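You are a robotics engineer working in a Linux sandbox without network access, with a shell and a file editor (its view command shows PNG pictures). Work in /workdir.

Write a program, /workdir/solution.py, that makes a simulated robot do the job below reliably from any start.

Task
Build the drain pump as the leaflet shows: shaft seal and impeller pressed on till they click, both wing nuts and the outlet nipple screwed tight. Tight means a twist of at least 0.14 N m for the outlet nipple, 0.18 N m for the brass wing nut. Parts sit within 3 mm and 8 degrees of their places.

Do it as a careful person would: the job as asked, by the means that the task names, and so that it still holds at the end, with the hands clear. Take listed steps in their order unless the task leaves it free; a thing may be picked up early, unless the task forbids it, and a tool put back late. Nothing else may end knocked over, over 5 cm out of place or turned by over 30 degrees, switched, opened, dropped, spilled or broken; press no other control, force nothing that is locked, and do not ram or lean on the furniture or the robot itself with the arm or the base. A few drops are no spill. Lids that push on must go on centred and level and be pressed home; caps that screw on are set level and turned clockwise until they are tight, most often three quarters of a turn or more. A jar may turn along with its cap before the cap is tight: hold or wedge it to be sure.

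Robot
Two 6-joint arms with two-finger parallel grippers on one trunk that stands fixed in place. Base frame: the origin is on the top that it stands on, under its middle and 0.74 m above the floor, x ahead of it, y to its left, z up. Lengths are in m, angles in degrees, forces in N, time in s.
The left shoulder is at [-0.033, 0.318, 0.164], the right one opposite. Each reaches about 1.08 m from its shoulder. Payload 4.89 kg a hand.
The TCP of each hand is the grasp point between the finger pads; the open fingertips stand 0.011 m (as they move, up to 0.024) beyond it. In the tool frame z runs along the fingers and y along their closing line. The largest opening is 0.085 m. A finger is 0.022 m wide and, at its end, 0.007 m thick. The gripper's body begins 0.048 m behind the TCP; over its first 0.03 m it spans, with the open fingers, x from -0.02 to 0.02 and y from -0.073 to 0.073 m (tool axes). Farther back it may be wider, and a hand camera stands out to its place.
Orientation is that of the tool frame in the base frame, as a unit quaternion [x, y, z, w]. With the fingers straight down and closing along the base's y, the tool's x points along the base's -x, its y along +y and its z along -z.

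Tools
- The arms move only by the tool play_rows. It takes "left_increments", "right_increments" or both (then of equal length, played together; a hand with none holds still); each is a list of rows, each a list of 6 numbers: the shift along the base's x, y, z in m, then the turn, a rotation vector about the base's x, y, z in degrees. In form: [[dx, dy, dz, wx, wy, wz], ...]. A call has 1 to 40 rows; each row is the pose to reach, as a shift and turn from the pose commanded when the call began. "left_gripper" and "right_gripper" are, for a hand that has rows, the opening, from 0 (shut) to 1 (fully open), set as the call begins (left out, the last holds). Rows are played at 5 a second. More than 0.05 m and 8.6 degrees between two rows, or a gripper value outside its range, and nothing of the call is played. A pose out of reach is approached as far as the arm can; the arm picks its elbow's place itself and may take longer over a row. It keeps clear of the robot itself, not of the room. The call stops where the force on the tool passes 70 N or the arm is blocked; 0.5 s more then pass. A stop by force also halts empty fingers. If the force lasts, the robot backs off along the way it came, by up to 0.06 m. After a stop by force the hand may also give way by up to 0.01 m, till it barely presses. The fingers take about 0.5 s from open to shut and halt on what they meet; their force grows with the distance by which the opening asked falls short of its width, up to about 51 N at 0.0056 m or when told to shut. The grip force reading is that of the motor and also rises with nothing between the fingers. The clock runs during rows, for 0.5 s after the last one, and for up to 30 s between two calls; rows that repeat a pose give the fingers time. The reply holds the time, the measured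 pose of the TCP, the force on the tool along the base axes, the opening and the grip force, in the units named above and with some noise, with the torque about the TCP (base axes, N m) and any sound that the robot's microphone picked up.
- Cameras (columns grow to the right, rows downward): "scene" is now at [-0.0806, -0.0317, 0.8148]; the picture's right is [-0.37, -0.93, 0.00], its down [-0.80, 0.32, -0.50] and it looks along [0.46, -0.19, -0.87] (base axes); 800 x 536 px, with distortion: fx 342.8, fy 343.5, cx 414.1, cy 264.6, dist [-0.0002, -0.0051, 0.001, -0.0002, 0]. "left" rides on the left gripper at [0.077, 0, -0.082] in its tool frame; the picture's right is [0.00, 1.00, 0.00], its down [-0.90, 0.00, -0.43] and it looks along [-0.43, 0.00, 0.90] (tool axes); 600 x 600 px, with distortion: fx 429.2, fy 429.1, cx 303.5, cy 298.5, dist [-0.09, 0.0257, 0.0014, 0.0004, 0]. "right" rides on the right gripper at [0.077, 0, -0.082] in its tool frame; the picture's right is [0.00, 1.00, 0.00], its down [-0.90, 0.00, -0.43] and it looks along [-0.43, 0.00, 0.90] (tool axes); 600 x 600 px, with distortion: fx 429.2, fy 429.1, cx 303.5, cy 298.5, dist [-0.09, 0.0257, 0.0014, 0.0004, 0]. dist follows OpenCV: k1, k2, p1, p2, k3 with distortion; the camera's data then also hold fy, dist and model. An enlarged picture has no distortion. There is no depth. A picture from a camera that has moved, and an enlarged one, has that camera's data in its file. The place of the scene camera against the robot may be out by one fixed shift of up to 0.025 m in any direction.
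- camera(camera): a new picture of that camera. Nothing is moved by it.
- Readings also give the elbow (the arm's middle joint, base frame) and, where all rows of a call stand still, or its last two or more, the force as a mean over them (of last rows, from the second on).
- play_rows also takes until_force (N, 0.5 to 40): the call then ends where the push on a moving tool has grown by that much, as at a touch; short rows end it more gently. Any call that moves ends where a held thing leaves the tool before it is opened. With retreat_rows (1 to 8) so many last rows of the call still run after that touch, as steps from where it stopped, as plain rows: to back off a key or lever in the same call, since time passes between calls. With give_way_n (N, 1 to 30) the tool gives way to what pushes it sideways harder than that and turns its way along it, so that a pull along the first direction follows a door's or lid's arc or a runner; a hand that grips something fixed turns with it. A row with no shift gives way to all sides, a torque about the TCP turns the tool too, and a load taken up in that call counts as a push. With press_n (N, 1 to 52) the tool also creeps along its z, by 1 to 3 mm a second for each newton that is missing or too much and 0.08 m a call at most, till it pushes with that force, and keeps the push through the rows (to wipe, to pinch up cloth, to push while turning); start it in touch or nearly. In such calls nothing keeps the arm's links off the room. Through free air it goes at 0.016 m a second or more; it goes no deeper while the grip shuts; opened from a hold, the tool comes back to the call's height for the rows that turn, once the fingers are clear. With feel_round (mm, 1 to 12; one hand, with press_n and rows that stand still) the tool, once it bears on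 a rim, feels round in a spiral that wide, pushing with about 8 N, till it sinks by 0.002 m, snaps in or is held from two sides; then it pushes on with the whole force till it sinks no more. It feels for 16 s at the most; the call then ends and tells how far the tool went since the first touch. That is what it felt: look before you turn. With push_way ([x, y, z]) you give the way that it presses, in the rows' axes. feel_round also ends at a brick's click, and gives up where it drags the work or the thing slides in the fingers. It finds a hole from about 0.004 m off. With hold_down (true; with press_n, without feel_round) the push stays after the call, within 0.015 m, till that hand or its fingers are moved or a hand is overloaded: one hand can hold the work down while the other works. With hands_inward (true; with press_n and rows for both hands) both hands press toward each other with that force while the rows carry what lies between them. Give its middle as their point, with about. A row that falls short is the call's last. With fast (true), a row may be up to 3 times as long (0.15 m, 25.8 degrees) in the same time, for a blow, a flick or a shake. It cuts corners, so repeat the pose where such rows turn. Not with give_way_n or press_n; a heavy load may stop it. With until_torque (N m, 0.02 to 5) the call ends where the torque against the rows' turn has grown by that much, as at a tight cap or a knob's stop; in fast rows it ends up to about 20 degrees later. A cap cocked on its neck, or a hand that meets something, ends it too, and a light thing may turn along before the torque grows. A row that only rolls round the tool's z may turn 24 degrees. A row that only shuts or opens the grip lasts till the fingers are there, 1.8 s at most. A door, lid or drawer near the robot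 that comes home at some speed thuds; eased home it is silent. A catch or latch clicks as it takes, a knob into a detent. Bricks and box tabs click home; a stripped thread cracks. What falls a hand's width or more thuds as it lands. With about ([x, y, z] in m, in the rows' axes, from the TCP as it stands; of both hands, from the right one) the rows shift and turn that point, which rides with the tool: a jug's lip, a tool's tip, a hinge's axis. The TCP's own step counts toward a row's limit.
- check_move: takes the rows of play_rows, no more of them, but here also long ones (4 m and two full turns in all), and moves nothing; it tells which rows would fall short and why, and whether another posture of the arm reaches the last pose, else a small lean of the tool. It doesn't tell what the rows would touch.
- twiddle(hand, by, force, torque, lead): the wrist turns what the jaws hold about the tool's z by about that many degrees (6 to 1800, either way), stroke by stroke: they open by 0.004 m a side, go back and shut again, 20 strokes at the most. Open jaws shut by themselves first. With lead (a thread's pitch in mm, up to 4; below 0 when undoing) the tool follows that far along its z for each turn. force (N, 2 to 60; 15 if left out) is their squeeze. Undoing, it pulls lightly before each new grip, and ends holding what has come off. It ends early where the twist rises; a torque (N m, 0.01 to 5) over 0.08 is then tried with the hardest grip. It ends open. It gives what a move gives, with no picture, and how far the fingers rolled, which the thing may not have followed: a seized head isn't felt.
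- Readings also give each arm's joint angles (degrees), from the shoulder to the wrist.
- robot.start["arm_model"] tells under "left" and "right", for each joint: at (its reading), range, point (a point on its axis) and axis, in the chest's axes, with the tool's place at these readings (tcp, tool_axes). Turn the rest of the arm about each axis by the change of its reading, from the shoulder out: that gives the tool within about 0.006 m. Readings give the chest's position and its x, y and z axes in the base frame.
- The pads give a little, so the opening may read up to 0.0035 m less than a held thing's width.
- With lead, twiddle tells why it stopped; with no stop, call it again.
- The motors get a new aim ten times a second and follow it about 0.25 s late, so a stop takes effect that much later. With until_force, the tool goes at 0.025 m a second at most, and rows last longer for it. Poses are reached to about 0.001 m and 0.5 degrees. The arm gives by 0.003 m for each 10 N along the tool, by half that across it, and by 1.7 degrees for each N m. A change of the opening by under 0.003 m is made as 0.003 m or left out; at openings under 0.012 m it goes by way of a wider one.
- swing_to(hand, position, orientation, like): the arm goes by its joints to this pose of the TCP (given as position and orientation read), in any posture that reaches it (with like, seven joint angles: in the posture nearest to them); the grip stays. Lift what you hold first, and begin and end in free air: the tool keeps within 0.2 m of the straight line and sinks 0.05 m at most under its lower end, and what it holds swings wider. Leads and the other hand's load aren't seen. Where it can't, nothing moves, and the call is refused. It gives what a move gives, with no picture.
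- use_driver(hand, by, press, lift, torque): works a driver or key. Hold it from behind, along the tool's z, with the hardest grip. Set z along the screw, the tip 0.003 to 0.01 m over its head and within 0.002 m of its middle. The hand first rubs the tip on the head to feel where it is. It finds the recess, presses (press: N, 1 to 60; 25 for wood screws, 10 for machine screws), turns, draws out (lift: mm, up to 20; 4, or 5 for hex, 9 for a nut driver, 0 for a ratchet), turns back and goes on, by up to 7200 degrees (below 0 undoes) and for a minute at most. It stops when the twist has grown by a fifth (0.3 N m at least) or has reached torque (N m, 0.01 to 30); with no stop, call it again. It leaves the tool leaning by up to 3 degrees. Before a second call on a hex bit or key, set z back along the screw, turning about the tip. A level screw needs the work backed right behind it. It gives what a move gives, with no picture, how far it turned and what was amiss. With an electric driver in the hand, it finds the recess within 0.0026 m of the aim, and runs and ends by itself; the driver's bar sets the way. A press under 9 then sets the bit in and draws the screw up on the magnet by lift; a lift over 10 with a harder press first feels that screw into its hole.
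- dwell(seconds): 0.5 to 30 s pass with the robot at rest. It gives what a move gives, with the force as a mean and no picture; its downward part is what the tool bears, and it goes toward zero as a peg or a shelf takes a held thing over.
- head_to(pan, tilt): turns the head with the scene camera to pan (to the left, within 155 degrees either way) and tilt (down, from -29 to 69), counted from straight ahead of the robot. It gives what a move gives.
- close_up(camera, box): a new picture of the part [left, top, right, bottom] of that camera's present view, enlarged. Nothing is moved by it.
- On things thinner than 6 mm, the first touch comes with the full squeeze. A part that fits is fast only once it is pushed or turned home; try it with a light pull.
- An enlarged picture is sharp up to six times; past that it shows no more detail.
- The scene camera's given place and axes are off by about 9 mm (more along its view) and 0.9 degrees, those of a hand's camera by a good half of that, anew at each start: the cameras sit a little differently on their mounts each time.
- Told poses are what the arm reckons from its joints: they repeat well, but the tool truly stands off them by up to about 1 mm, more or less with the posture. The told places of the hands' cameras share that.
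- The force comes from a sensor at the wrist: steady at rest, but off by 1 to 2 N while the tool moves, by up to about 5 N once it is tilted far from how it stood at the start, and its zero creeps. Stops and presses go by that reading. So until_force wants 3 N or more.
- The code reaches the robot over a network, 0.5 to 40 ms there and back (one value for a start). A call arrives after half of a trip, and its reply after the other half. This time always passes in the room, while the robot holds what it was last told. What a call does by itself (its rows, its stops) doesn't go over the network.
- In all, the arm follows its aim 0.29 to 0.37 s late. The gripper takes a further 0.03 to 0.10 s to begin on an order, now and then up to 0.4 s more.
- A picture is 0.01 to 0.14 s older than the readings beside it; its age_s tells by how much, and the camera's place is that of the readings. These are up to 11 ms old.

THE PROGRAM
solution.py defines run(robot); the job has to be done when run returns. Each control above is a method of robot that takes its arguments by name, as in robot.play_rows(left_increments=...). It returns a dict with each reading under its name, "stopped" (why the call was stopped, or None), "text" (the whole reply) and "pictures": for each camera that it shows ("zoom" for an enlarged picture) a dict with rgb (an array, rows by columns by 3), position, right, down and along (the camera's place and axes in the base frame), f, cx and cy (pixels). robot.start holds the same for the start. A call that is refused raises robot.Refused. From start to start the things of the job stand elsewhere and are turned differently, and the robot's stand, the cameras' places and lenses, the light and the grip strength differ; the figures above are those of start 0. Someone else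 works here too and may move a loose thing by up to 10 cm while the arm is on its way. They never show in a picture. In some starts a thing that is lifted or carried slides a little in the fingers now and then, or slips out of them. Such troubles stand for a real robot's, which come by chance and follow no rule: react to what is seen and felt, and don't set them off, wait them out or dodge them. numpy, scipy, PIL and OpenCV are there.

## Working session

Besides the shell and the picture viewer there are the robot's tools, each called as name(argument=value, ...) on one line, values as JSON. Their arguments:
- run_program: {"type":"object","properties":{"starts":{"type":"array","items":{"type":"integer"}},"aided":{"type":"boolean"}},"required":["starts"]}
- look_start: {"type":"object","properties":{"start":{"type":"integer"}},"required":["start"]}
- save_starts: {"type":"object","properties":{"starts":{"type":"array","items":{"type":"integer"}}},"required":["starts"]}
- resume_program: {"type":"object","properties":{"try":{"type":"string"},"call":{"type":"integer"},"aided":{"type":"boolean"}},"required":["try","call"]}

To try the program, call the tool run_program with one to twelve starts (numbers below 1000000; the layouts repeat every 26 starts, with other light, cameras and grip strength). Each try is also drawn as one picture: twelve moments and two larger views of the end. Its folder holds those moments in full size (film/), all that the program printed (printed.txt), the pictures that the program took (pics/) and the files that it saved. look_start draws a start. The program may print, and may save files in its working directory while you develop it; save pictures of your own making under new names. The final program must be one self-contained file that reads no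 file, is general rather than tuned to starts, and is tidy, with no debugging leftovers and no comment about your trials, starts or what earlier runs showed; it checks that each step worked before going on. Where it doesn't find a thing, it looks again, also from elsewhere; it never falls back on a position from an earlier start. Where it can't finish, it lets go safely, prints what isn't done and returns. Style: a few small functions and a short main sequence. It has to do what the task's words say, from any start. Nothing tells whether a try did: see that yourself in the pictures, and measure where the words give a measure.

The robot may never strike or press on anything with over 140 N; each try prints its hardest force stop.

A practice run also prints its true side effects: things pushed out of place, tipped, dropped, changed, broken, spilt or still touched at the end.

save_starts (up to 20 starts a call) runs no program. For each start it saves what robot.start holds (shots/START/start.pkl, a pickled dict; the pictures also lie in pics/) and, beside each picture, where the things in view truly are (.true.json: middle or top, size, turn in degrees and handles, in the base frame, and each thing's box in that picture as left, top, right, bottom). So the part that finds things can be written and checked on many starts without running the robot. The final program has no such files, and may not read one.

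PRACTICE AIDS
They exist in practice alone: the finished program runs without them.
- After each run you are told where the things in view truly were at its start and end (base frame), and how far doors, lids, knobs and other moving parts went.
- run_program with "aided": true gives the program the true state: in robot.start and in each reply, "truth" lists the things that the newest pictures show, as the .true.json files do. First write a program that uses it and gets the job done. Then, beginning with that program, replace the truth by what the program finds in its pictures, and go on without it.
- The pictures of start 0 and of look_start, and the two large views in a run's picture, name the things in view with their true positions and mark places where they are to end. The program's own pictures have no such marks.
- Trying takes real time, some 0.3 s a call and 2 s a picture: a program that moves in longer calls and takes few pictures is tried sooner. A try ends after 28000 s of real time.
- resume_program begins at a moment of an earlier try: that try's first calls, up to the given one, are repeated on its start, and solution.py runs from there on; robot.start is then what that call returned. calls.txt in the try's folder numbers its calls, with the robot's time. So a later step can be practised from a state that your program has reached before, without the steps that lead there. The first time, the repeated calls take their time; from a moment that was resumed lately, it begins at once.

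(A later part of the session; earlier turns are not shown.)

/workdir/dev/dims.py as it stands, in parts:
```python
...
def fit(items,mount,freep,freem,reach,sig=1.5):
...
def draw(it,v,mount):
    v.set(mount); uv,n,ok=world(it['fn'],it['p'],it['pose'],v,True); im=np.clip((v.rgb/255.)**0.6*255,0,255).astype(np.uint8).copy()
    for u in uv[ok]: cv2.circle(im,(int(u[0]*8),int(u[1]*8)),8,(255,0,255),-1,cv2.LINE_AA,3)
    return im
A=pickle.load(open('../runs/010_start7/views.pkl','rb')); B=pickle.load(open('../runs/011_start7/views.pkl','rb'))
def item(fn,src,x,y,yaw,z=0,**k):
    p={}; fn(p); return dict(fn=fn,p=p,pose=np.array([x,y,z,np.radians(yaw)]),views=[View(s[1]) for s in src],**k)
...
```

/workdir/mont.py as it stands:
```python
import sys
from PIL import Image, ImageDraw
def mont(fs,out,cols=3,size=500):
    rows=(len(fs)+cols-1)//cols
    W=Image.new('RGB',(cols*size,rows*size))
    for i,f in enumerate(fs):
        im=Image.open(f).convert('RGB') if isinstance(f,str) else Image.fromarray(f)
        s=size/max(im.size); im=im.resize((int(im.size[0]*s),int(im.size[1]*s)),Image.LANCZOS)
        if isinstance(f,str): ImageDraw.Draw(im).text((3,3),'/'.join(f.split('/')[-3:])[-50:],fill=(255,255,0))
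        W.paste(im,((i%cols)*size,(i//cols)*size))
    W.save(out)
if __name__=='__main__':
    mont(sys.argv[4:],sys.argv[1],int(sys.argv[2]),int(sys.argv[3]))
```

View /workdir/v/a.png

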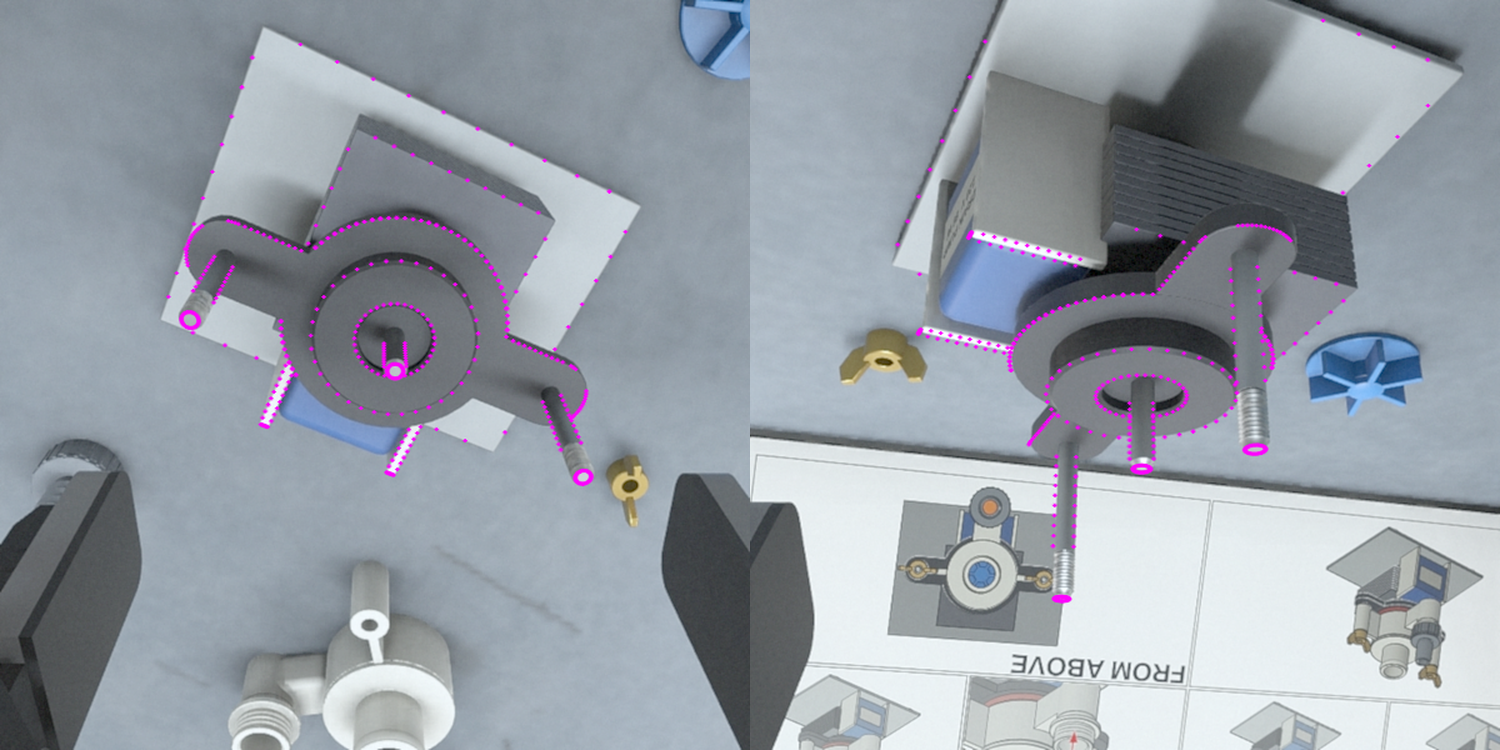

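```bash
cd /workdir/dev; cat > dims2.py <<'E'
from dims import *
mount,mp,mpose,sp,spose=pickle.load(open('fit1.pkl','rb'))
M=item(motor,A[0:7],.347,-.416,39,fix=['sz','px','py0','py1']); M['p']=mp; M['pose']=mpose; mp.update(px=70,py0=-55,py1=55,fz0=59,pz=4)
S=item(seal,B[8:13],.182,.0229,0,fix=['h'])
for r in(1.5,1,.7,.5,.4): mount,e=fit([M,S],mount,True,True,r)
print(mount.round(4),e)
H=item(housing,B[1:8],.508+0.007,-.446+0.018,-21); 
H0=item(housing,B[0:1],.517+0.006,-.526+0.018,-18)
I=item(impeller,A[21:25],.324,-.279,58); N=item(nut,A[17:21],.473,-.371,158); P=item(nipple,A[13:17],.373,-.572,0); G=item(ring,A[29:33],.101,-.072,0,z=0.019)
for it in (H,I,N,P,G):
    for r in((5,4,3,2) if it is H else (2,1.5)): _,e=fit([it],mount,False,False,r)
    for r in((4,3,3,2,2) if it is H else ())+(1.5,1.5,1,1,.7,.5,.4): _,e=fit([it],mount,True,False,r)
for r in(.5,.4): mount,e=fit([M,S,I,N,P,G,H],mount,True,True,r)
print(mount.round(4),e)
for it in (M,S,H,I,N,P,G): print(it['fn'].__name__,it['pose'].round(4),{k:round(float(v),2) for k,v in it['p'].items()},round(fit([it],mount,False,False,.4)[1],3))
pickle.dump((mount,{it['fn'].__name__:(it['p'],it['pose']) for it in (M,S,H,I,N,P,G)}),open('fit2.pkl','wb'))
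mont([draw(it,it['views'][i],mount) for it,i in((H,1),(H,4),(I,3),(N,0),(P,3),(G,1))],'../v/a.png',3,480)
E
time python3 dims2.py
```

```text
[-0.0039  0.0053 -0.0116 -0.0146 -0.0005 -0.0008] 0.10867900017627263
[-0.0039  0.0051 -0.0118 -0.0154 -0.0003 -0.0011] 0.10269728705366772
motor [ 0.348  -0.4163  0.      0.6836] {'sx': 52.43, 'sz': 111.0, 'sr': 2.84, 'st': 2.01, 'fz': 65.43, 'fr': 33.21, 'bz': 74.23, 'br': 23.72, 'aw': 10.95, 'pz': 6.31, 'lz': 49.38, 'cz': 55.45, 'hz': 93.7, 'ht': 2.13, 'rr': 11.39, 'fz0': 59.59, 'px': 70.0, 'py0': -55.0, 'py1': 55.0, 'lx': 32.05, 'ly0': -22.0, 'ly1': 45.06, 'c0': 21.09, 'c1': 24.2, 'cy': -52.42, 'hr': 2.95} 0.129
seal [0.182  0.0229 0.     0.    ] {'r': 10.07, 'h': 12.0, 'w1': 7.58, 'w0': 4.97, 'b': 3.46, 'z0': 0.38} 0.066
housing [ 0.5166 -0.4252  0.     -0.3712] {'ex': 53.76, 'er': 5.94, 'ez': 28.03, 'eh': 5.74, 'br': 29.38, 'bz': 31.21, 'sr': 15.1, 'sz': 57.48, 'sb': 10.85, 'oy': -56.52, 'oz': 42.02, 'or': 12.49, 'ob': 9.04, 'cr': 16.24, 'cz': 31.16, 'z0': -0.37, 'ez0': -4.19, 'ww': 0.95, 'wz': 27.59, 'sw': 14.5, 'ow': 12.49} 0.2
impeller [ 0.324  -0.2791  0.      1.0106] {'t': 1.18, 'vz': 12.9, 'vr': 20.91, 'r': 21.19, 'dz': 2.72, 'hr': 6.55, 'hz': 13.15, 'z0': 2.72} 0.051
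nut [ 0.4739 -0.3707  0.      2.7668] {'r': 7.33, 'h': 9.99, 't': 1.29, 'x0': 5.3, 'z0': 9.89, 'x1': 10.22, 'z1': 18.12, 'x2': 14.16, 'b': 3.47, 'zb': -0.77} 0.074
nipple [ 3.736e-01 -5.720e-01  0.000e+00 -1.000e-04] {'t': 8.19, 'h': 39.93, 'b': 5.94, 'c': 16.81, 'cz': 13.79, 'c0': 16.74, 'z0': -1.01, 'cw': 17.02, 'bw': 9.52} 0.084
ring [ 0.1008 -0.0713  0.019  -0.    ] {'R': 29.29, 'h': 4.09, 'r': 24.33, 'z0': 0.84} 0.092
real	0m11.901s
user	0m14.117s
sys	0m0.220s
```

View /workdir/v/a.png

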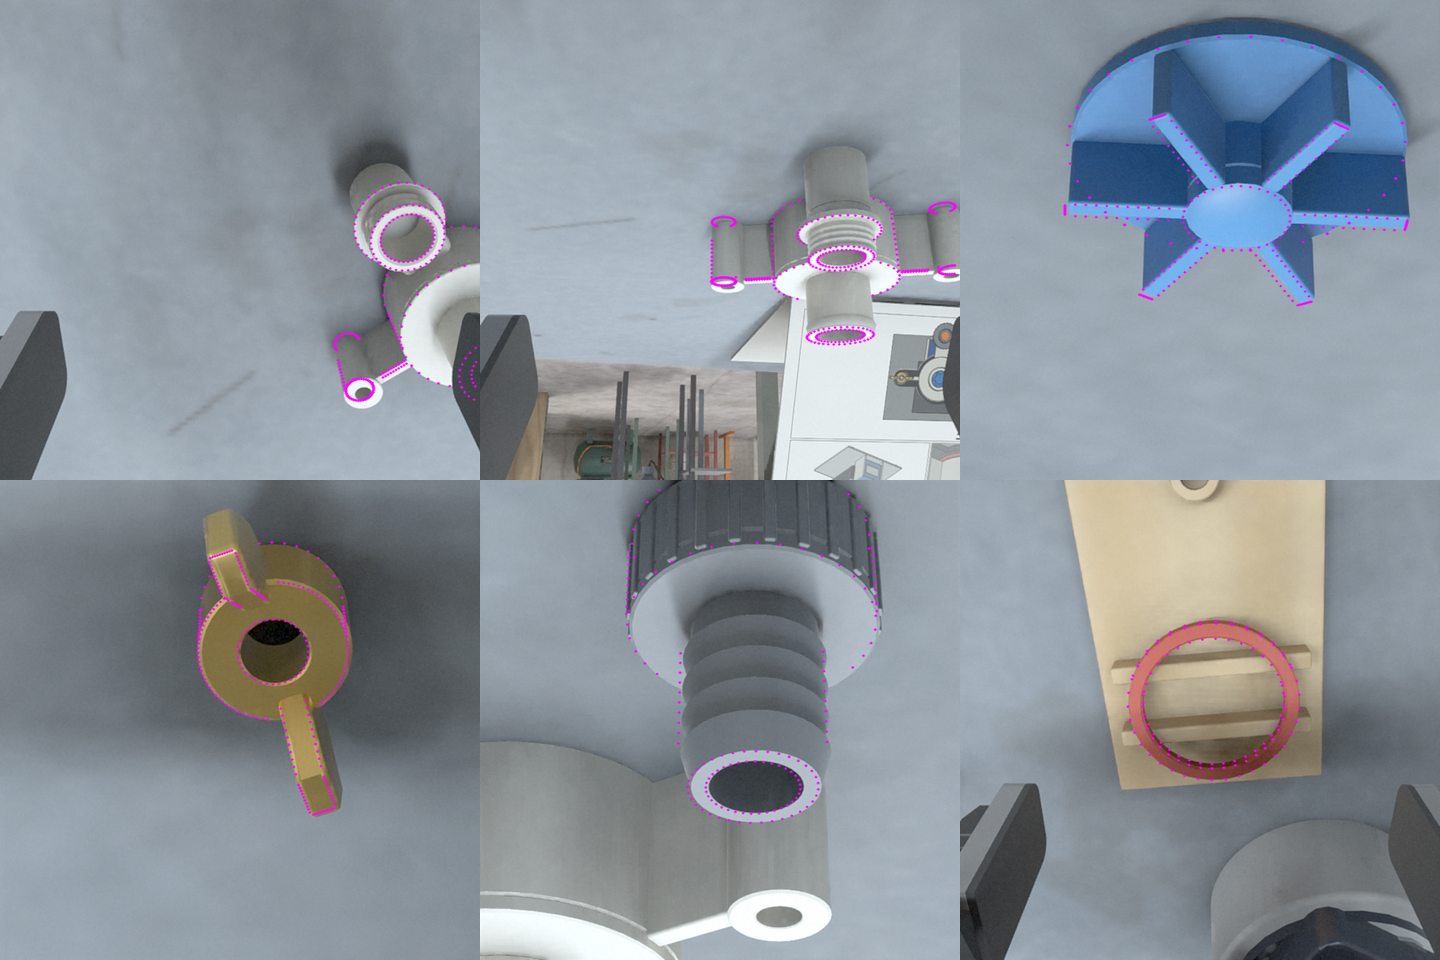

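```bash
cd /workdir; ls; ls dev runs; cat dev/kin.py
```

```text
dev
layouts.py
mont.py
pics
runs
shots
solution.py
start0
tools_show.py
v
dev:
dims.py
dims2.py
fit1.pkl
fit2.pkl
kin.py
t1.py
t2.py
t3.py
t4.py
t5.py
vis.py

runs:
003_start0
004_start0
005_start0
006_start0
007_start11
007_start4
007_start8
008_start10
008_start11
008_start13
008_start15
008_start19
008_start25
008_start3
008_start8
009_start0
009_start1
009_start12
009_start17
009_start21
009_start23
009_start4
009_start5
010_start7
011_start7
import numpy as np
from scipy.spatial.transform import Rotation as Rot
UP = np.array([0.0, 0.0, 1.0])
UPPER, FORE, OFFSET, WRIST, TOOL = 0.425, 0.392, 0.134, 0.1, 0.242
SIDE={'left':-1.0,'right':1.0}
SH={'left':np.array([0.06,0.42,0.164]),'right':np.array([0.06,-0.42,0.164])}
LIM=np.array([[-170,170],[-95,112],[2,164],[-66,273],[-170,170],[-175,175]],float)
def frames(h,q):
    q=np.radians(np.atleast_2d(q)); s=SIDE[h]
    c=lambda a:a[:,None]
    out=np.stack([np.cos(s*q[:,0]),np.sin(s*q[:,0]),0*q[:,0]],1)
    side=s*np.cross(UP,out)
    lean=lambda a:c(np.sin(a))*out+c(np.cos(a))*UP
    up,fore=lean(q[:,1]),lean(q[:,1]+q[:,2])
    a=q[:,1]+q[:,2]-q[:,3]
    link=lean(a+np.pi/2)
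    z=c(np.cos(q[:,4]))*side+c(np.sin(q[:,4]))*lean(a+np.pi)
    n=np.cross(z,link)
    x=-c(np.cos(q[:,5]))*link-s*c(np.sin(q[:,5]))*n
    elbow=SH[h]+UPPER*up; w1=elbow+FORE*fore; w3=w1+OFFSET*side+WRIST*link
    return dict(side=side,up=up,fore=fore,link=link,elbow=elbow,w1=w1,w3=w3,p=w3+TOOL*z,R=np.stack([x,np.cross(z,x),z],2))
def ik(h,p,R,flip=False):
    p=np.atleast_2d(p); R=R.reshape(-1,3,3); s=SIDE[h]
    z=R[:,:,2]; x=R[:,:,0]
    w=p-TOOL*z-SH[h]
    with np.errstate(invalid='ignore'):
        head=np.arctan2(w[:,1],w[:,0])-s*np.arcsin(OFFSET/np.hypot(w[:,0],w[:,1]))
        out=np.stack([np.cos(head),np.sin(head),0*head],1); side=s*np.cross(UP,out)
        dot=lambda a,b:(a*b).sum(1)
        q6=np.arccos(dot(z,side))*(-1 if flip else 1)
        a=np.arctan2(-dot(z,out)/np.sin(q6),-z[:,2]/np.sin(q6))
        link=np.cos(a)[:,None]*out-np.sin(a)[:,None]*UP
        r,hh=dot(w-WRIST*link,out),(w-WRIST*link)[:,2]
        q4=np.arccos((r*r+hh*hh-UPPER**2-FORE**2)/(2*UPPER*FORE))
        q2=np.arctan2(r,hh)-np.arctan2(FORE*np.sin(q4),UPPER+FORE*np.cos(q4))
        q7=np.arctan2(-s*dot(x,np.cross(z,link)),-dot(x,link))
    q=np.degrees(np.stack([s*head,q2,q4,q2+q4-a,q6,q7],1))
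    q[:,0]=(q[:,0]+180)%360-180; q[:,3]=(q[:,3]+76)%360-76
    return q
def down(yaw):
    a=np.radians(yaw); c,s=np.cos(a),np.sin(a); o=0*a
    return np.moveaxis(np.array([[-c,-s,o],[-s,c,o],[o,o,o-1]]),[0,1],[-2,-1])
def caps(h,q,width=0.085):
    f=frames(h,q); S=SH[h]+0*f['side']; sd=f['side']; R=f['R']; p=f['p']
    T=lambda *v:p+R@np.array(v)
    w2=f['w1']+OFFSET*sd; z=R[:,:,2]
    C={'foot':(S-0.164*UP,S-0.15*UP,0.075),
       'base':(S-0.10*UP,S+0.02*UP,0.06),
       'shoulder':(S+0.038*sd,S+0.158*sd,0.06),
       'upper':(S+0.138*sd,S+0.138*sd+0.4*f['up'],0.05),
       'elbow':(f['elbow']+0.027*sd,f['elbow']+0.147*sd,0.055),
       'fore':(f['elbow']+0.007*sd+0.01*f['fore'],f['w1']+0.007*sd,0.038),
       'w1':(f['w1']-0.013*sd,f['w1']+0.127*sd,0.04),
       'w2':(w2-0.02*f['link'],f['w3'],0.04),
       'w3':(f['w3']-0.02*z,f['w3']+0.06*z,0.04),
       'palm':(T(0,0,-0.15),T(0,0,-0.1),0.04),
       'knuckle':(T(0,-0.05,-0.06),T(0,0.05,-0.06),0.02),
       'f1':(T(0,width/2+0.012,-0.05),T(0,width/2+0.004,0.005),0.011),
       'f2':(T(0,-width/2-0.012,-0.05),T(0,-width/2-0.004,0.005),0.011),
       'cam':(T(0.04,0,-0.12),T(0.082,0,-0.095),0.015)}
    return C
def segdist(a0,a1,b0,b1):
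    u,v,w=a1-a0,b1-b0,a0-b0
    d=lambda a,b:(a*b).sum(-1)
    A,B,C,D,E=d(u,u),d(u,v),d(v,v),d(u,w),d(v,w)
    s=np.clip((B*E-C*D)/(A*C-B*B+1e-12),0,1)
    t=np.clip((B*s+E)/(C+1e-12),0,1)
    s=np.clip((B*t-D)/(A+1e-12),0,1)
    return np.linalg.norm(w+s[...,None]*u-t[...,None]*v,axis=-1)
def joints(r,h): return np.delete(np.array(r[h+'_joint angles'],float),2)
```

```bash
cd /workdir; cat dev/vis.py; cat dev/dims.py; cat dev/dims2.py; cat dev/t3.py | head -80
```

```text
import numpy as np, cv2
from scipy.spatial.transform import Rotation as Rot
from scipy.ndimage import map_coordinates
from scipy.optimize import least_squares
UP=np.array([0,0,1.])
def turn(v): return Rot.from_rotvec(v).as_matrix()
class View:
    def __init__(s,pic,mount=np.zeros(6)):
        s.rgb=pic['rgb']; s.f=pic['f']; s.c=np.array([pic['cx'],pic['cy']])
        s.p0=np.array(pic['position']); s.R0=Rot.from_matrix(np.array([pic['right'],pic['down'],pic['along']]).T).as_matrix()
        s.img=np.sqrt(cv2.GaussianBlur(s.rgb.astype(np.float32),(0,0),1.0)+4)
        s.set(mount)
    def set(s,m): s.p=s.p0+s.R0@m[:3]; s.R=s.R0@turn(m[3:])
    def project(s,P):
        q=(P-s.p)@s.R; return s.f*q[...,:2]/q[...,2:]+s.c
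    def ray(s,uv):
        uv=np.asarray(uv,float); return np.concatenate([(uv-s.c)/s.f,np.ones(uv.shape[:-1]+(1,))],-1)@s.R.T
    def onz(s,uv,z):
        d=s.ray(uv); return s.p+d*(z-s.p[2])/d[...,2:]
def hidden(solids,P,eye):
    d=eye-P; d/=np.linalg.norm(d,axis=1,keepdims=True); hid=np.zeros(len(P),bool); e=0.0004
    for s in solids:
        t=(np.array([s[-2]+e,s[-1]-e])-P[:,2:])/d[:,2:]; lo,hi=np.maximum(t.min(1),0),t.max(1)
        o=P[:,:2]-s[:2]
        if len(s)==5:
            a=(d[:,:2]**2).sum(1)+1e-12; m=-(o*d[:,:2]).sum(1)/a
            w=m*m-((o*o).sum(1)-(s[2]-e)**2)/a; w=np.sqrt(np.maximum(w,0))
            lo,hi=np.maximum(lo,m-w),np.minimum(hi,m+w)
        else:
            for k in (0,1):
                t=(np.array([-1,1])*(s[2+k]-e)-o[:,k:k+1])/(d[:,k:k+1]+1e-12); lo,hi=np.maximum(lo,t.min(1)),np.minimum(hi,t.max(1))
        hid|=hi>lo
    return hid
def edges(view,uv,n,reach):
    s=np.linspace(-reach,reach,41); t=n[:,::-1]*[1,-1]; step=s[1]-s[0]
    prof=0
    for k in (-2,0,2):
        g=(uv[:,None]+s[:,None]*n[:,None]+k*t[:,None]).astype(np.float32)
        prof=prof+cv2.remap(view.img,g[...,0],g[...,1],cv2.INTER_CUBIC,borderMode=cv2.BORDER_REPLICATE)/3
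    from scipy.ndimage import gaussian_filter1d
    g=np.linalg.norm(gaussian_filter1d(prof,max(0.7,0.7/step),axis=1,order=1,mode='nearest'),axis=2)/step
    peak=(g[:,1:-1]>=g[:,:-2])&(g[:,1:-1]>g[:,2:])
    k=(peak*np.sqrt(g[:,1:-1])*np.exp(-(s[1:-1]/reach)**2)).argmax(1)+1; i=np.arange(len(k))
    a,b,c=g[i,k-1],g[i,k],g[i,k+1]
    off=s[k]+step*np.clip(0.5*(a-c)/np.minimum(a-2*b+c,-1e-9),-1,1)
    return off,b*peak[i,k-1]
from vis import *
import pickle,sys
sys.path.insert(0,'..')
from mont import mont
def box(x0,x1,y0,y1,z): return [((x0,y0,z),(x1,y0,z)),((x1,y0,z),(x1,y1,z)),((x1,y1,z),(x0,y1,z)),((x0,y1,z),(x0,y0,z))]
def motor(p):
    g=lambda k,v:p.setdefault(k,v)
    sx,sz,sr,st=g('sx',52.5),g('sz',111),g('sr',3),g('st',2.3); fz=g('fz',72); fr=g('fr',32); bz=g('bz',79); br=g('br',23); aw=g('aw',10.5); pz=g('pz',3); lz=g('lz',50); cz=g('cz',55)
    hz=g('hz',97)
    rims=[(sx,0,st,sz),(-sx,0,st,sz),(0,0,g('ht',2.3),hz),(0,0,br,bz),(0,0,g('rr',10.8),bz),(0,0,fr,fz,20,160),(0,0,fr,fz,200,340),(sx,0,aw,fz,-90,90),(-sx,0,aw,fz,90,270),(0,0,br,fz),(0,0,fr,g('fz0',66),20,160),(0,0,fr,p['fz0'],200,340)]
    lines=box(-g('px',70),p['px'],g('py0',-55),g('py1',55),pz)+box(-g('lx',32),p['lx'],g('ly0',-22),g('ly1',45),lz)[1:]
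    for a in(-1,1):
        for b in(-1,1): lines.append(((a*32,b*aw,fz),(a*sx,b*aw,fz)))
        for x in (g('c0',21.5),g('c1',24.5)): lines.append(((a*x,-24,cz),(a*x,g('cy',-53),cz)))
        lines.append(((a*p['c0'],p['cy'],cz),(a*p['c1'],p['cy'],cz)))
    walls=[(sx,0,sr,fz,sz-12),(-sx,0,sr,fz,sz-12),(0,0,g('hr',3),bz,hz-1)]
    solids=[(0,0,fr,66,fz),(0,0,br,fz,bz),(0,0,62,aw,66,fz),(0,11.5,32,33.5,3,lz),(0,-38,24.5,15,3,cz),(0,0,25,lz,66),(sx,0,3,fz,sz),(-sx,0,3,fz,sz),(0,0,3,bz,hz)]
    return rims,lines,walls,solids
def housing(p):
    g=lambda k,v:p.setdefault(k,v)
    ex,er,ez,eh=g('ex',52.5),g('er',8),g('ez',26),g('eh',3.6); br,bz=g('br',29),g('bz',32); sr,sz,sb=g('sr',15),g('sz',58),g('sb',11.5); oy,oz,orr,ob=g('oy',-55),g('oz',44),g('or',12),g('ob',9.5); cr,cz=g('cr',15.5),g('cz',32)
    rims=[(a*ex,0,r,ez) for a in(-1,1) for r in(er,eh)]+[(0,0,br,bz),(0,0,sr,sz),(0,0,sb,sz),(0,oy,orr,oz),(0,oy,ob,oz),(0,oy,cr,cz),(0,0,br,g('z0',0))]+[(a*ex,0,er,g('ez0',0)) for a in(-1,1)]
    lines=[((a*30,b*g('ww',2),g('wz',26)),(a*44,b*p['ww'],p['wz'])) for a in(-1,1) for b in(-1,1)]
    walls=[(a*ex,0,er,4,ez) for a in(-1,1)]+[(0,0,br,2,bz),(0,0,g('sw',14.5),bz,sz-7),(0,oy,g('ow',13),6,cz-3)]
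    solids=[(0,0,br,0,bz),(0,0,sr,bz,sz),(ex,0,er,0,ez),(-ex,0,er,0,ez),(0,oy,13,0,oz),(0,oy,cr,cz-2,cz),(0,0,50,2,0,26),(0,-35,10,12,2,22)]
    return rims,lines,walls,solids
def seal(p):
    g=lambda k,v:p.setdefault(k,v)
    return [(0,0,g('r',10),g('h',12)),(0,0,g('w1',7.5),p['h']),(0,0,g('w0',5),p['h']),(0,0,g('b',3.4),p['h']),(0,0,p['r'],g('z0',0))],[],[(0,0,p['r'],0,12)],[(0,0,10,0,12)]
def nipple(p):
    g=lambda k,v:p.setdefault(k,v)
    return [(0,0,g('t',7.5),g('h',40)),(0,0,g('b',5.5),p['h']),(0,0,g('c',16.3),g('cz',15)),(0,0,g('c0',16.5),g('z0',0))],[],[(0,0,g('cw',17),0,14),(0,0,g('bw',8.5),17,35)],[(0,0,16.5,0,15),(0,0,8.5,15,39)]
def nut(p):
    g=lambda k,v:p.setdefault(k,v)
    r,h,t=g('r',7.5),g('h',9),g('t',1.5); L=[]
    for a in(-1,1):
        for b in(-1,1): L+=[((a*g('x0',6),b*t,g('z0',9.5)),(a*g('x1',10.5),b*t,g('z1',18))),((a*p['x1'],b*t,p['z1']),(a*g('x2',14.5),b*t,p['z1']))]
        L.append(((a*p['x2'],-t,p['z1']),(a*p['x2'],t,p['z1'])))
    return [(0,0,r,h,20,160),(0,0,r,h,200,340),(0,0,g('b',3.4),h),(0,0,r,g('zb',0))],L,[(0,0,r,0,9)],[(0,0,7.5,0,9),(12,0,3.5,1.5,6,17),(-12,0,3.5,1.5,6,17)]
def impeller(p):
    g=lambda k,v:p.setdefault(k,v)
    L=[];t=g('t',1.1);vz=g('vz',13);vr=g('vr',20)
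    for a in np.radians(np.arange(0,360,60)):
        R=turn([0,0,a]); L+=[(R@(7,b*t,vz),R@(vr,b*t,vz)) for b in(-1,1)]+[(R@(vr,-t,vz),R@(vr,t,vz))]
    return [(0,0,g('r',21),g('dz',2.5)),(0,0,g('hr',6.3),g('hz',13)),(0,0,p['r'],g('z0',0))],L,[],[(0,0,21,0,2.5),(0,0,6.3,0,13)]
def ring(p):
    g=lambda k,v:p.setdefault(k,v)
    return [(0,0,g('R',29),g('h',5)),(0,0,g('r',24.5),p['h']),(0,0,p['R'],g('z0',0),-60,-59),(0,0,p['R'],p['z0']),(0,0,p['r'],p['z0'])],[],[],[]
def sample(m,eye):
    rims,lines,walls,solids=m; P=[];T=[];I=[]
    for i,c in enumerate(rims):
        a=np.radians(np.linspace(*(c[4:] or (0,360)),36,endpoint=False)); P.append(np.c_[c[0]+c[2]*np.cos(a),c[1]+c[2]*np.sin(a),0*a+c[3]]); T.append(np.c_[-np.sin(a),np.cos(a),0*a])
    lines=list(lines)
    for x,y,r,z0,z1 in walls:
        d=eye[:2]*1000-(x,y); a0=np.arctan2(d[1],d[0]); da=np.arccos(min(r/np.hypot(*d),1))
        for a in(a0-da,a0+da): lines.append(((x+r*np.cos(a),y+r*np.sin(a),z0),(x+r*np.cos(a),y+r*np.sin(a),z1)))
    for a,b in lines:
        a,b=np.array(a,float),np.array(b,float); P.append(np.linspace(a,b,12)[1:-1]); T.append(np.tile((b-a)/np.linalg.norm(b-a),(10,1)))
    return np.vstack(P)/1000,np.vstack(T)
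def world(fn,p,pose,v,mask=False):
    R=turn([0,0,pose[3]]); eye=(v.p-pose[:3])@R; m=fn(p); P,T=sample(m,eye)
    W=P@R.T+pose[:3]
    if not mask: return W
    uv=v.project(W); t=v.project(W+1e-4*T@R.T)-uv; n=t[:,::-1]*[1,-1]/np.linalg.norm(t,axis=1,keepdims=True)
    ok=~hidden([np.array(s)/1000 for s in m[3]],P,eye)&(uv>5).all(1)&(uv<595).all(1)
    if fn is ring:
        out=((P[:,:2]*(eye[:2]-P[:,:2])).sum(1)>0); ok[108:144]&=out[108:144]; ok[144:]&=~out[144:]; ok[72:108]=False
    return uv,n,ok
def fit(items,mount,freep,freem,reach,sig=1.5):
    # items: list of dict(fn,p,pose,views,zfree)
    obs=[]
    for it in items:
        for v in it['views']:
            v.set(mount); uv,n,ok=world(it['fn'],it['p'],it['pose'],v,True); px=v.f/np.linalg.norm(it['pose'][:3]+[0,0,.02]-v.p)/1000
            off,s=edges(v,uv,n,max(reach*px,2.5)); ok&=s>0.08
            obs.append((it,v,uv+off[:,None]*n,n,ok*np.minimum(s/0.4,1)/px))
    x0=np.r_[mount*1000,np.concatenate([np.r_[it['pose']*[1000,1000,1000,50],list(it['p'].values())] for it in items])]
    def put(x):
        k=6
        for it in items:
            it['pose']=x[k:k+4]/[1000,1000,1000,50]; k+=4
            for n in it['p']: it['p'][n]=x[k]; k+=1
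    def res(x):
        put(x); r=[]
        for it,v,e,n,w in obs: v.set(x[:6]/1000); r.append(((v.project(world(it['fn'],it['p'],it['pose'],v))-e)*n).sum(1)*w)
        return np.concatenate(r)
    free=np.r_[[freem]*6,np.concatenate([np.r_[True,True,it.get('zfree',False),True,[freep and k not in it.get('fix',()) for k in it['p']]] for it in items])].astype(bool)
    x=x0.copy(); r=res(x); J=np.array([(res(x+1e-3*e)-r)/1e-3 for e in np.eye(len(x))[free]]).T; d=np.zeros(free.sum()); c=max(reach/3,0.06)
    for _ in range(15):
        w=1/(1+((r+J@d)/c)**2)**2; d=-np.linalg.solve((J.T*w)@J+np.eye(len(d))*0.02,(J.T*w)@r)
    x[free]+=d; r=res(x); nz=np.concatenate([o[4] for o in obs])>0
    return x[:6]/1000,np.median(abs(r[nz]))
def draw(it,v,mount):
    v.set(mount); uv,n,ok=world(it['fn'],it['p'],it['pose'],v,True); im=np.clip((v.rgb/255.)**0.6*255,0,255).astype(np.uint8).copy()
    for u in uv[ok]: cv2.circle(im,(int(u[0]*8),int(u[1]*8)),8,(255,0,255),-1,cv2.LINE_AA,3)
    return im
A=pickle.load(open('../runs/010_start7/views.pkl','rb')); B=pickle.load(open('../runs/011_start7/views.pkl','rb'))
def item(fn,src,x,y,yaw,z=0,**k):
    p={}; fn(p); return dict(fn=fn,p=p,pose=np.array([x,y,z,np.radians(yaw)]),views=[View(s[1]) for s in src],**k)
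if __name__=='__main__':
    # mount from seal centres picked by hand-free blob, then the rest
    S=item(seal,B[8:13],.182,.022,0,fix=['h'])
    uvs=[]
    for v in S['views']:
        g=cv2.GaussianBlur(v.rgb.mean(2),(0,0),2); dark=cv2.morphologyEx((g<0.45*np.percentile(g,70)).astype(np.uint8),cv2.MORPH_CLOSE,np.ones((5,5)))
        best=None
        uv,n,ok=world(seal,S['p'],S['pose'],v,True); gx=cv2.Sobel(v.img.mean(2),cv2.CV_32F,1,0); gy=cv2.Sobel(v.img.mean(2),cv2.CV_32F,0,1); G=cv2.GaussianBlur(np.hypot(gx,gy),(0,0),2)
        sh=np.stack(np.meshgrid(np.arange(-150,150,2),np.arange(-150,150,2)),-1).reshape(-1,2)
        q=np.clip((uv[ok][None]+sh[:,None]).astype(int),0,599); sc=np.minimum(G[q[...,1],q[...,0]],2).mean(1); uvs.append(v.project(np.array([.182,.022,.012]))+sh[sc.argmax()])
    def r0(x):
        o=[]
        for v,u in zip(S['views'],uvs): v.set(x[:6]); o.append(v.project(np.array([x[6],x[7],.012]))-u)
        return np.r_[np.concatenate(o),x[:3]/.005,x[3:6]/.008]
    s=least_squares(r0,np.r_[np.zeros(6),.182,.022],x_scale=.001); mount=s.x[:6]; S['pose'][:2]=s.x[6:]; print(s.x.round(4),s.fun.round(1))
    for r in(1,.5,.3): mount,e=fit([S],mount,r<1,True,r); print(mount.round(4),e,S['pose'].round(4))
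    M=item(motor,A[0:7],.347,-.416,39,fix=['sz'])
    for r in(4,3,2): mount,e=fit([S,M] if r<1 else [M],mount,False,True,r); print(mount.round(4),e,M['pose'].round(4))
    for r in(3,2,2,1.5,1,.7,.5): mount,e=fit([M],mount,True,True,r); print(mount.round(4),e,M['pose'].round(4))
    print({k:round(float(v),2) for k,v in M['p'].items()})
    pickle.dump((mount,M['p'],M['pose'],S['p'],S['pose']),open('fit1.pkl','wb'))
    mont([draw(M,M['views'][i],mount) for i in(2,5)],'../v/a.png',2,750)
from dims import *
mount,mp,mpose,sp,spose=pickle.load(open('fit1.pkl','rb'))
M=item(motor,A[0:7],.347,-.416,39,fix=['sz','px','py0','py1']); M['p']=mp; M['pose']=mpose; mp.update(px=70,py0=-55,py1=55,fz0=59,pz=4)
S=item(seal,B[8:13],.182,.0229,0,fix=['h'])
for r in(1.5,1,.7,.5,.4): mount,e=fit([M,S],mount,True,True,r)
print(mount.round(4),e)
H=item(housing,B[1:8],.508+0.007,-.446+0.018,-21); 
H0=item(housing,B[0:1],.517+0.006,-.526+0.018,-18)
I=item(impeller,A[21:25],.324,-.279,58); N=item(nut,A[17:21],.473,-.371,158); P=item(nipple,A[13:17],.373,-.572,0); G=item(ring,A[29:33],.101,-.072,0,z=0.019)
for it in (H,I,N,P,G):
    for r in((5,4,3,2) if it is H else (2,1.5)): _,e=fit([it],mount,False,False,r)
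    for r in((4,3,3,2,2) if it is H else ())+(1.5,1.5,1,1,.7,.5,.4): _,e=fit([it],mount,True,False,r)
for r in(.5,.4): mount,e=fit([M,S,I,N,P,G,H],mount,True,True,r)
print(mount.round(4),e)
for it in (M,S,H,I,N,P,G): print(it['fn'].__name__,it['pose'].round(4),{k:round(float(v),2) for k,v in it['p'].items()},round(fit([it],mount,False,False,.4)[1],3))
pickle.dump((mount,{it['fn'].__name__:(it['p'],it['pose']) for it in (M,S,H,I,N,P,G)}),open('fit2.pkl','wb'))
mont([draw(it,it['views'][i],mount) for it,i in((H,1),(H,4),(I,3),(N,0),(P,3),(G,1))],'../v/a.png',3,480)
from kin import *
import pickle,re,collections
from scipy.optimize import least_squares
D=pickle.load(open('../runs/006_start0/probe.pkl','rb'))
A=lambda *v:np.array(v,float)
P0=dict(foot=.075,base=.06,sh=.06,sh0=.038,sh1=.158,upper=.05,elbow=.055,el0=.027,el1=.147,fore=.038,w1=.04,w10=-.013,w2=.04,w20=-.02,w3=.04,palm=.04,palmz=-.1,
 kn=.02,kny=.05,knw=0.0,knz=-.06,f=.011,fy=.012,fy2=.004,fz=.005,cam=.015,camx=.082,camz=-.095,pole=.015,px0=0.,px1=-.14,br=.01,bx1=.045,bz=.105,mf=.045,mz=.05,m=.03,mm=0.005,ms=0.03)
def caps2(h,q,w,P):
    f=frames(h,q); S=SH[h]+0*f['side']; sd=f['side']; R=f['R']; p=f['p']
    T=lambda x,y,z:p+R[:,:,0]*x+R[:,:,1]*np.reshape(y,(-1,1))+R[:,:,2]*z
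    w2=f['w1']+OFFSET*sd; z=R[:,:,2]; ky=P['kny']+P['knw']*(w-0.085)*10
    return {'foot':(S-0.164*UP,S-0.15*UP,P['foot']),'base':(S-0.10*UP,S+0.02*UP,P['base']),
       'shoulder':(S+P['sh0']*sd,S+P['sh1']*sd,P['sh']),'upper':(S+0.138*sd,S+0.138*sd+0.4*f['up'],P['upper']),
       'elbow':(f['elbow']+P['el0']*sd,f['elbow']+P['el1']*sd,P['elbow']),'fore':(f['elbow']+0.007*sd+0.01*f['fore'],f['w1']+0.007*sd,P['fore']),
       'w1':(f['w1']+P['w10']*sd,f['w1']+0.127*sd,P['w1']),'w2':(w2+P['w20']*f['link'],f['w3'],P['w2']),'w3':(f['w3']-0.02*z,f['w3']+0.06*z,P['w3']),
       'palm':(T(0,0,-0.15),T(0,0,P['palmz']),P['palm']),'knuckle':(T(0,-ky,P['knz']),T(0,ky,P['knz']),P['kn']),
       'f1':(T(0,w/2+P['fy'],-0.05),T(0,w/2+P['fy2'],P['fz']),P['f']),'f2':(T(0,-w/2-P['fy'],-0.05),T(0,-w/2-P['fy2'],P['fz']),P['f']),
       'cam':(T(0.04,0,-0.12),T(P['camx'],0,P['camz']),P['cam'])}
order=['foot','base','shoulder','upper','elbow','fore','w1','w2','w3','palm','knuckle','f1','f2','cam']
def clear(h,Q,other,w,P):
    MAST={'pole':(A(P['px0'],0,0.1),A(P['px1'],0,0.8),P['pole']),'bracket':(A(-0.1,0,P['bz']),A(P['bx1'],0,P['bz']),P['br']),'mfoot':(A(0,0,0),A(0,0,P['mz']),P['mf'])}
    C=caps2(h,Q,w,P); o='left' if h=='right' else 'right'; O=caps2(o,other,0.085+0*w,P); out={}
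    for i,a in enumerate(order):
        for j,b in enumerate(order):
            if i>=6 and j<=3: out[a,b]=segdist(C[a][0],C[a][1],C[b][0],C[b][1])-C[a][2]-C[b][2]-P['ms']
            if i>=5 and j<6: out[a,'o_'+b]=segdist(C[a][0],C[a][1],O[b][0],O[b][1])-C[a][2]-O[b][2]-P['m']
        if i>=3:
            for b,m in MAST.items(): out[a,b]=segdist(C[a][0],C[a][1],m[0],m[1])-C[a][2]-m[2]-P['mm']
    return out
S={h:[] for h in SIDE}
for d in D:
    m=re.search(r'\(row (\d+): ([^;]*);',d['text'])
    if m and 'meet' in m.group(2):
        k=int(m.group(1))-1
        if k>7: S[d['h']].append(((d['Q'][k]+d['Q'][k-1])/2,d['other'],d['width']))
S={h:[np.array(x) for x in zip(*v)] for h,v in S.items()}
keys=list(P0); x0=np.array([P0[k] for k in keys])
def res(x,full=False):
    P=dict(zip(keys,x)); R=[];W=[]
    for h in S:
        cl=clear(h,*S[h],P); M=np.array(list(cl.values())); R.append(M.min(0)); W+=[list(cl)[i] for i in M.argmin(0)]
    R=np.concatenate(R)
    return (R,W) if full else np.r_[R/0.003,(x-x0)/0.008]
s=least_squares(res,x0,loss='soft_l1',x_scale=0.01,max_nfev=40)
print({k:round(float(v),4) for k,v in zip(keys,s.x)})
R,W=res(s.x,True); F=collections.defaultdict(list)
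for r,w in zip(R,W): F[w].append(r)
for k,v in sorted(F.items(),key=lambda kv:-len(kv[1])): print(k,len(v),(np.percentile(v,[0,10,50,90,100])*1000).round())
```

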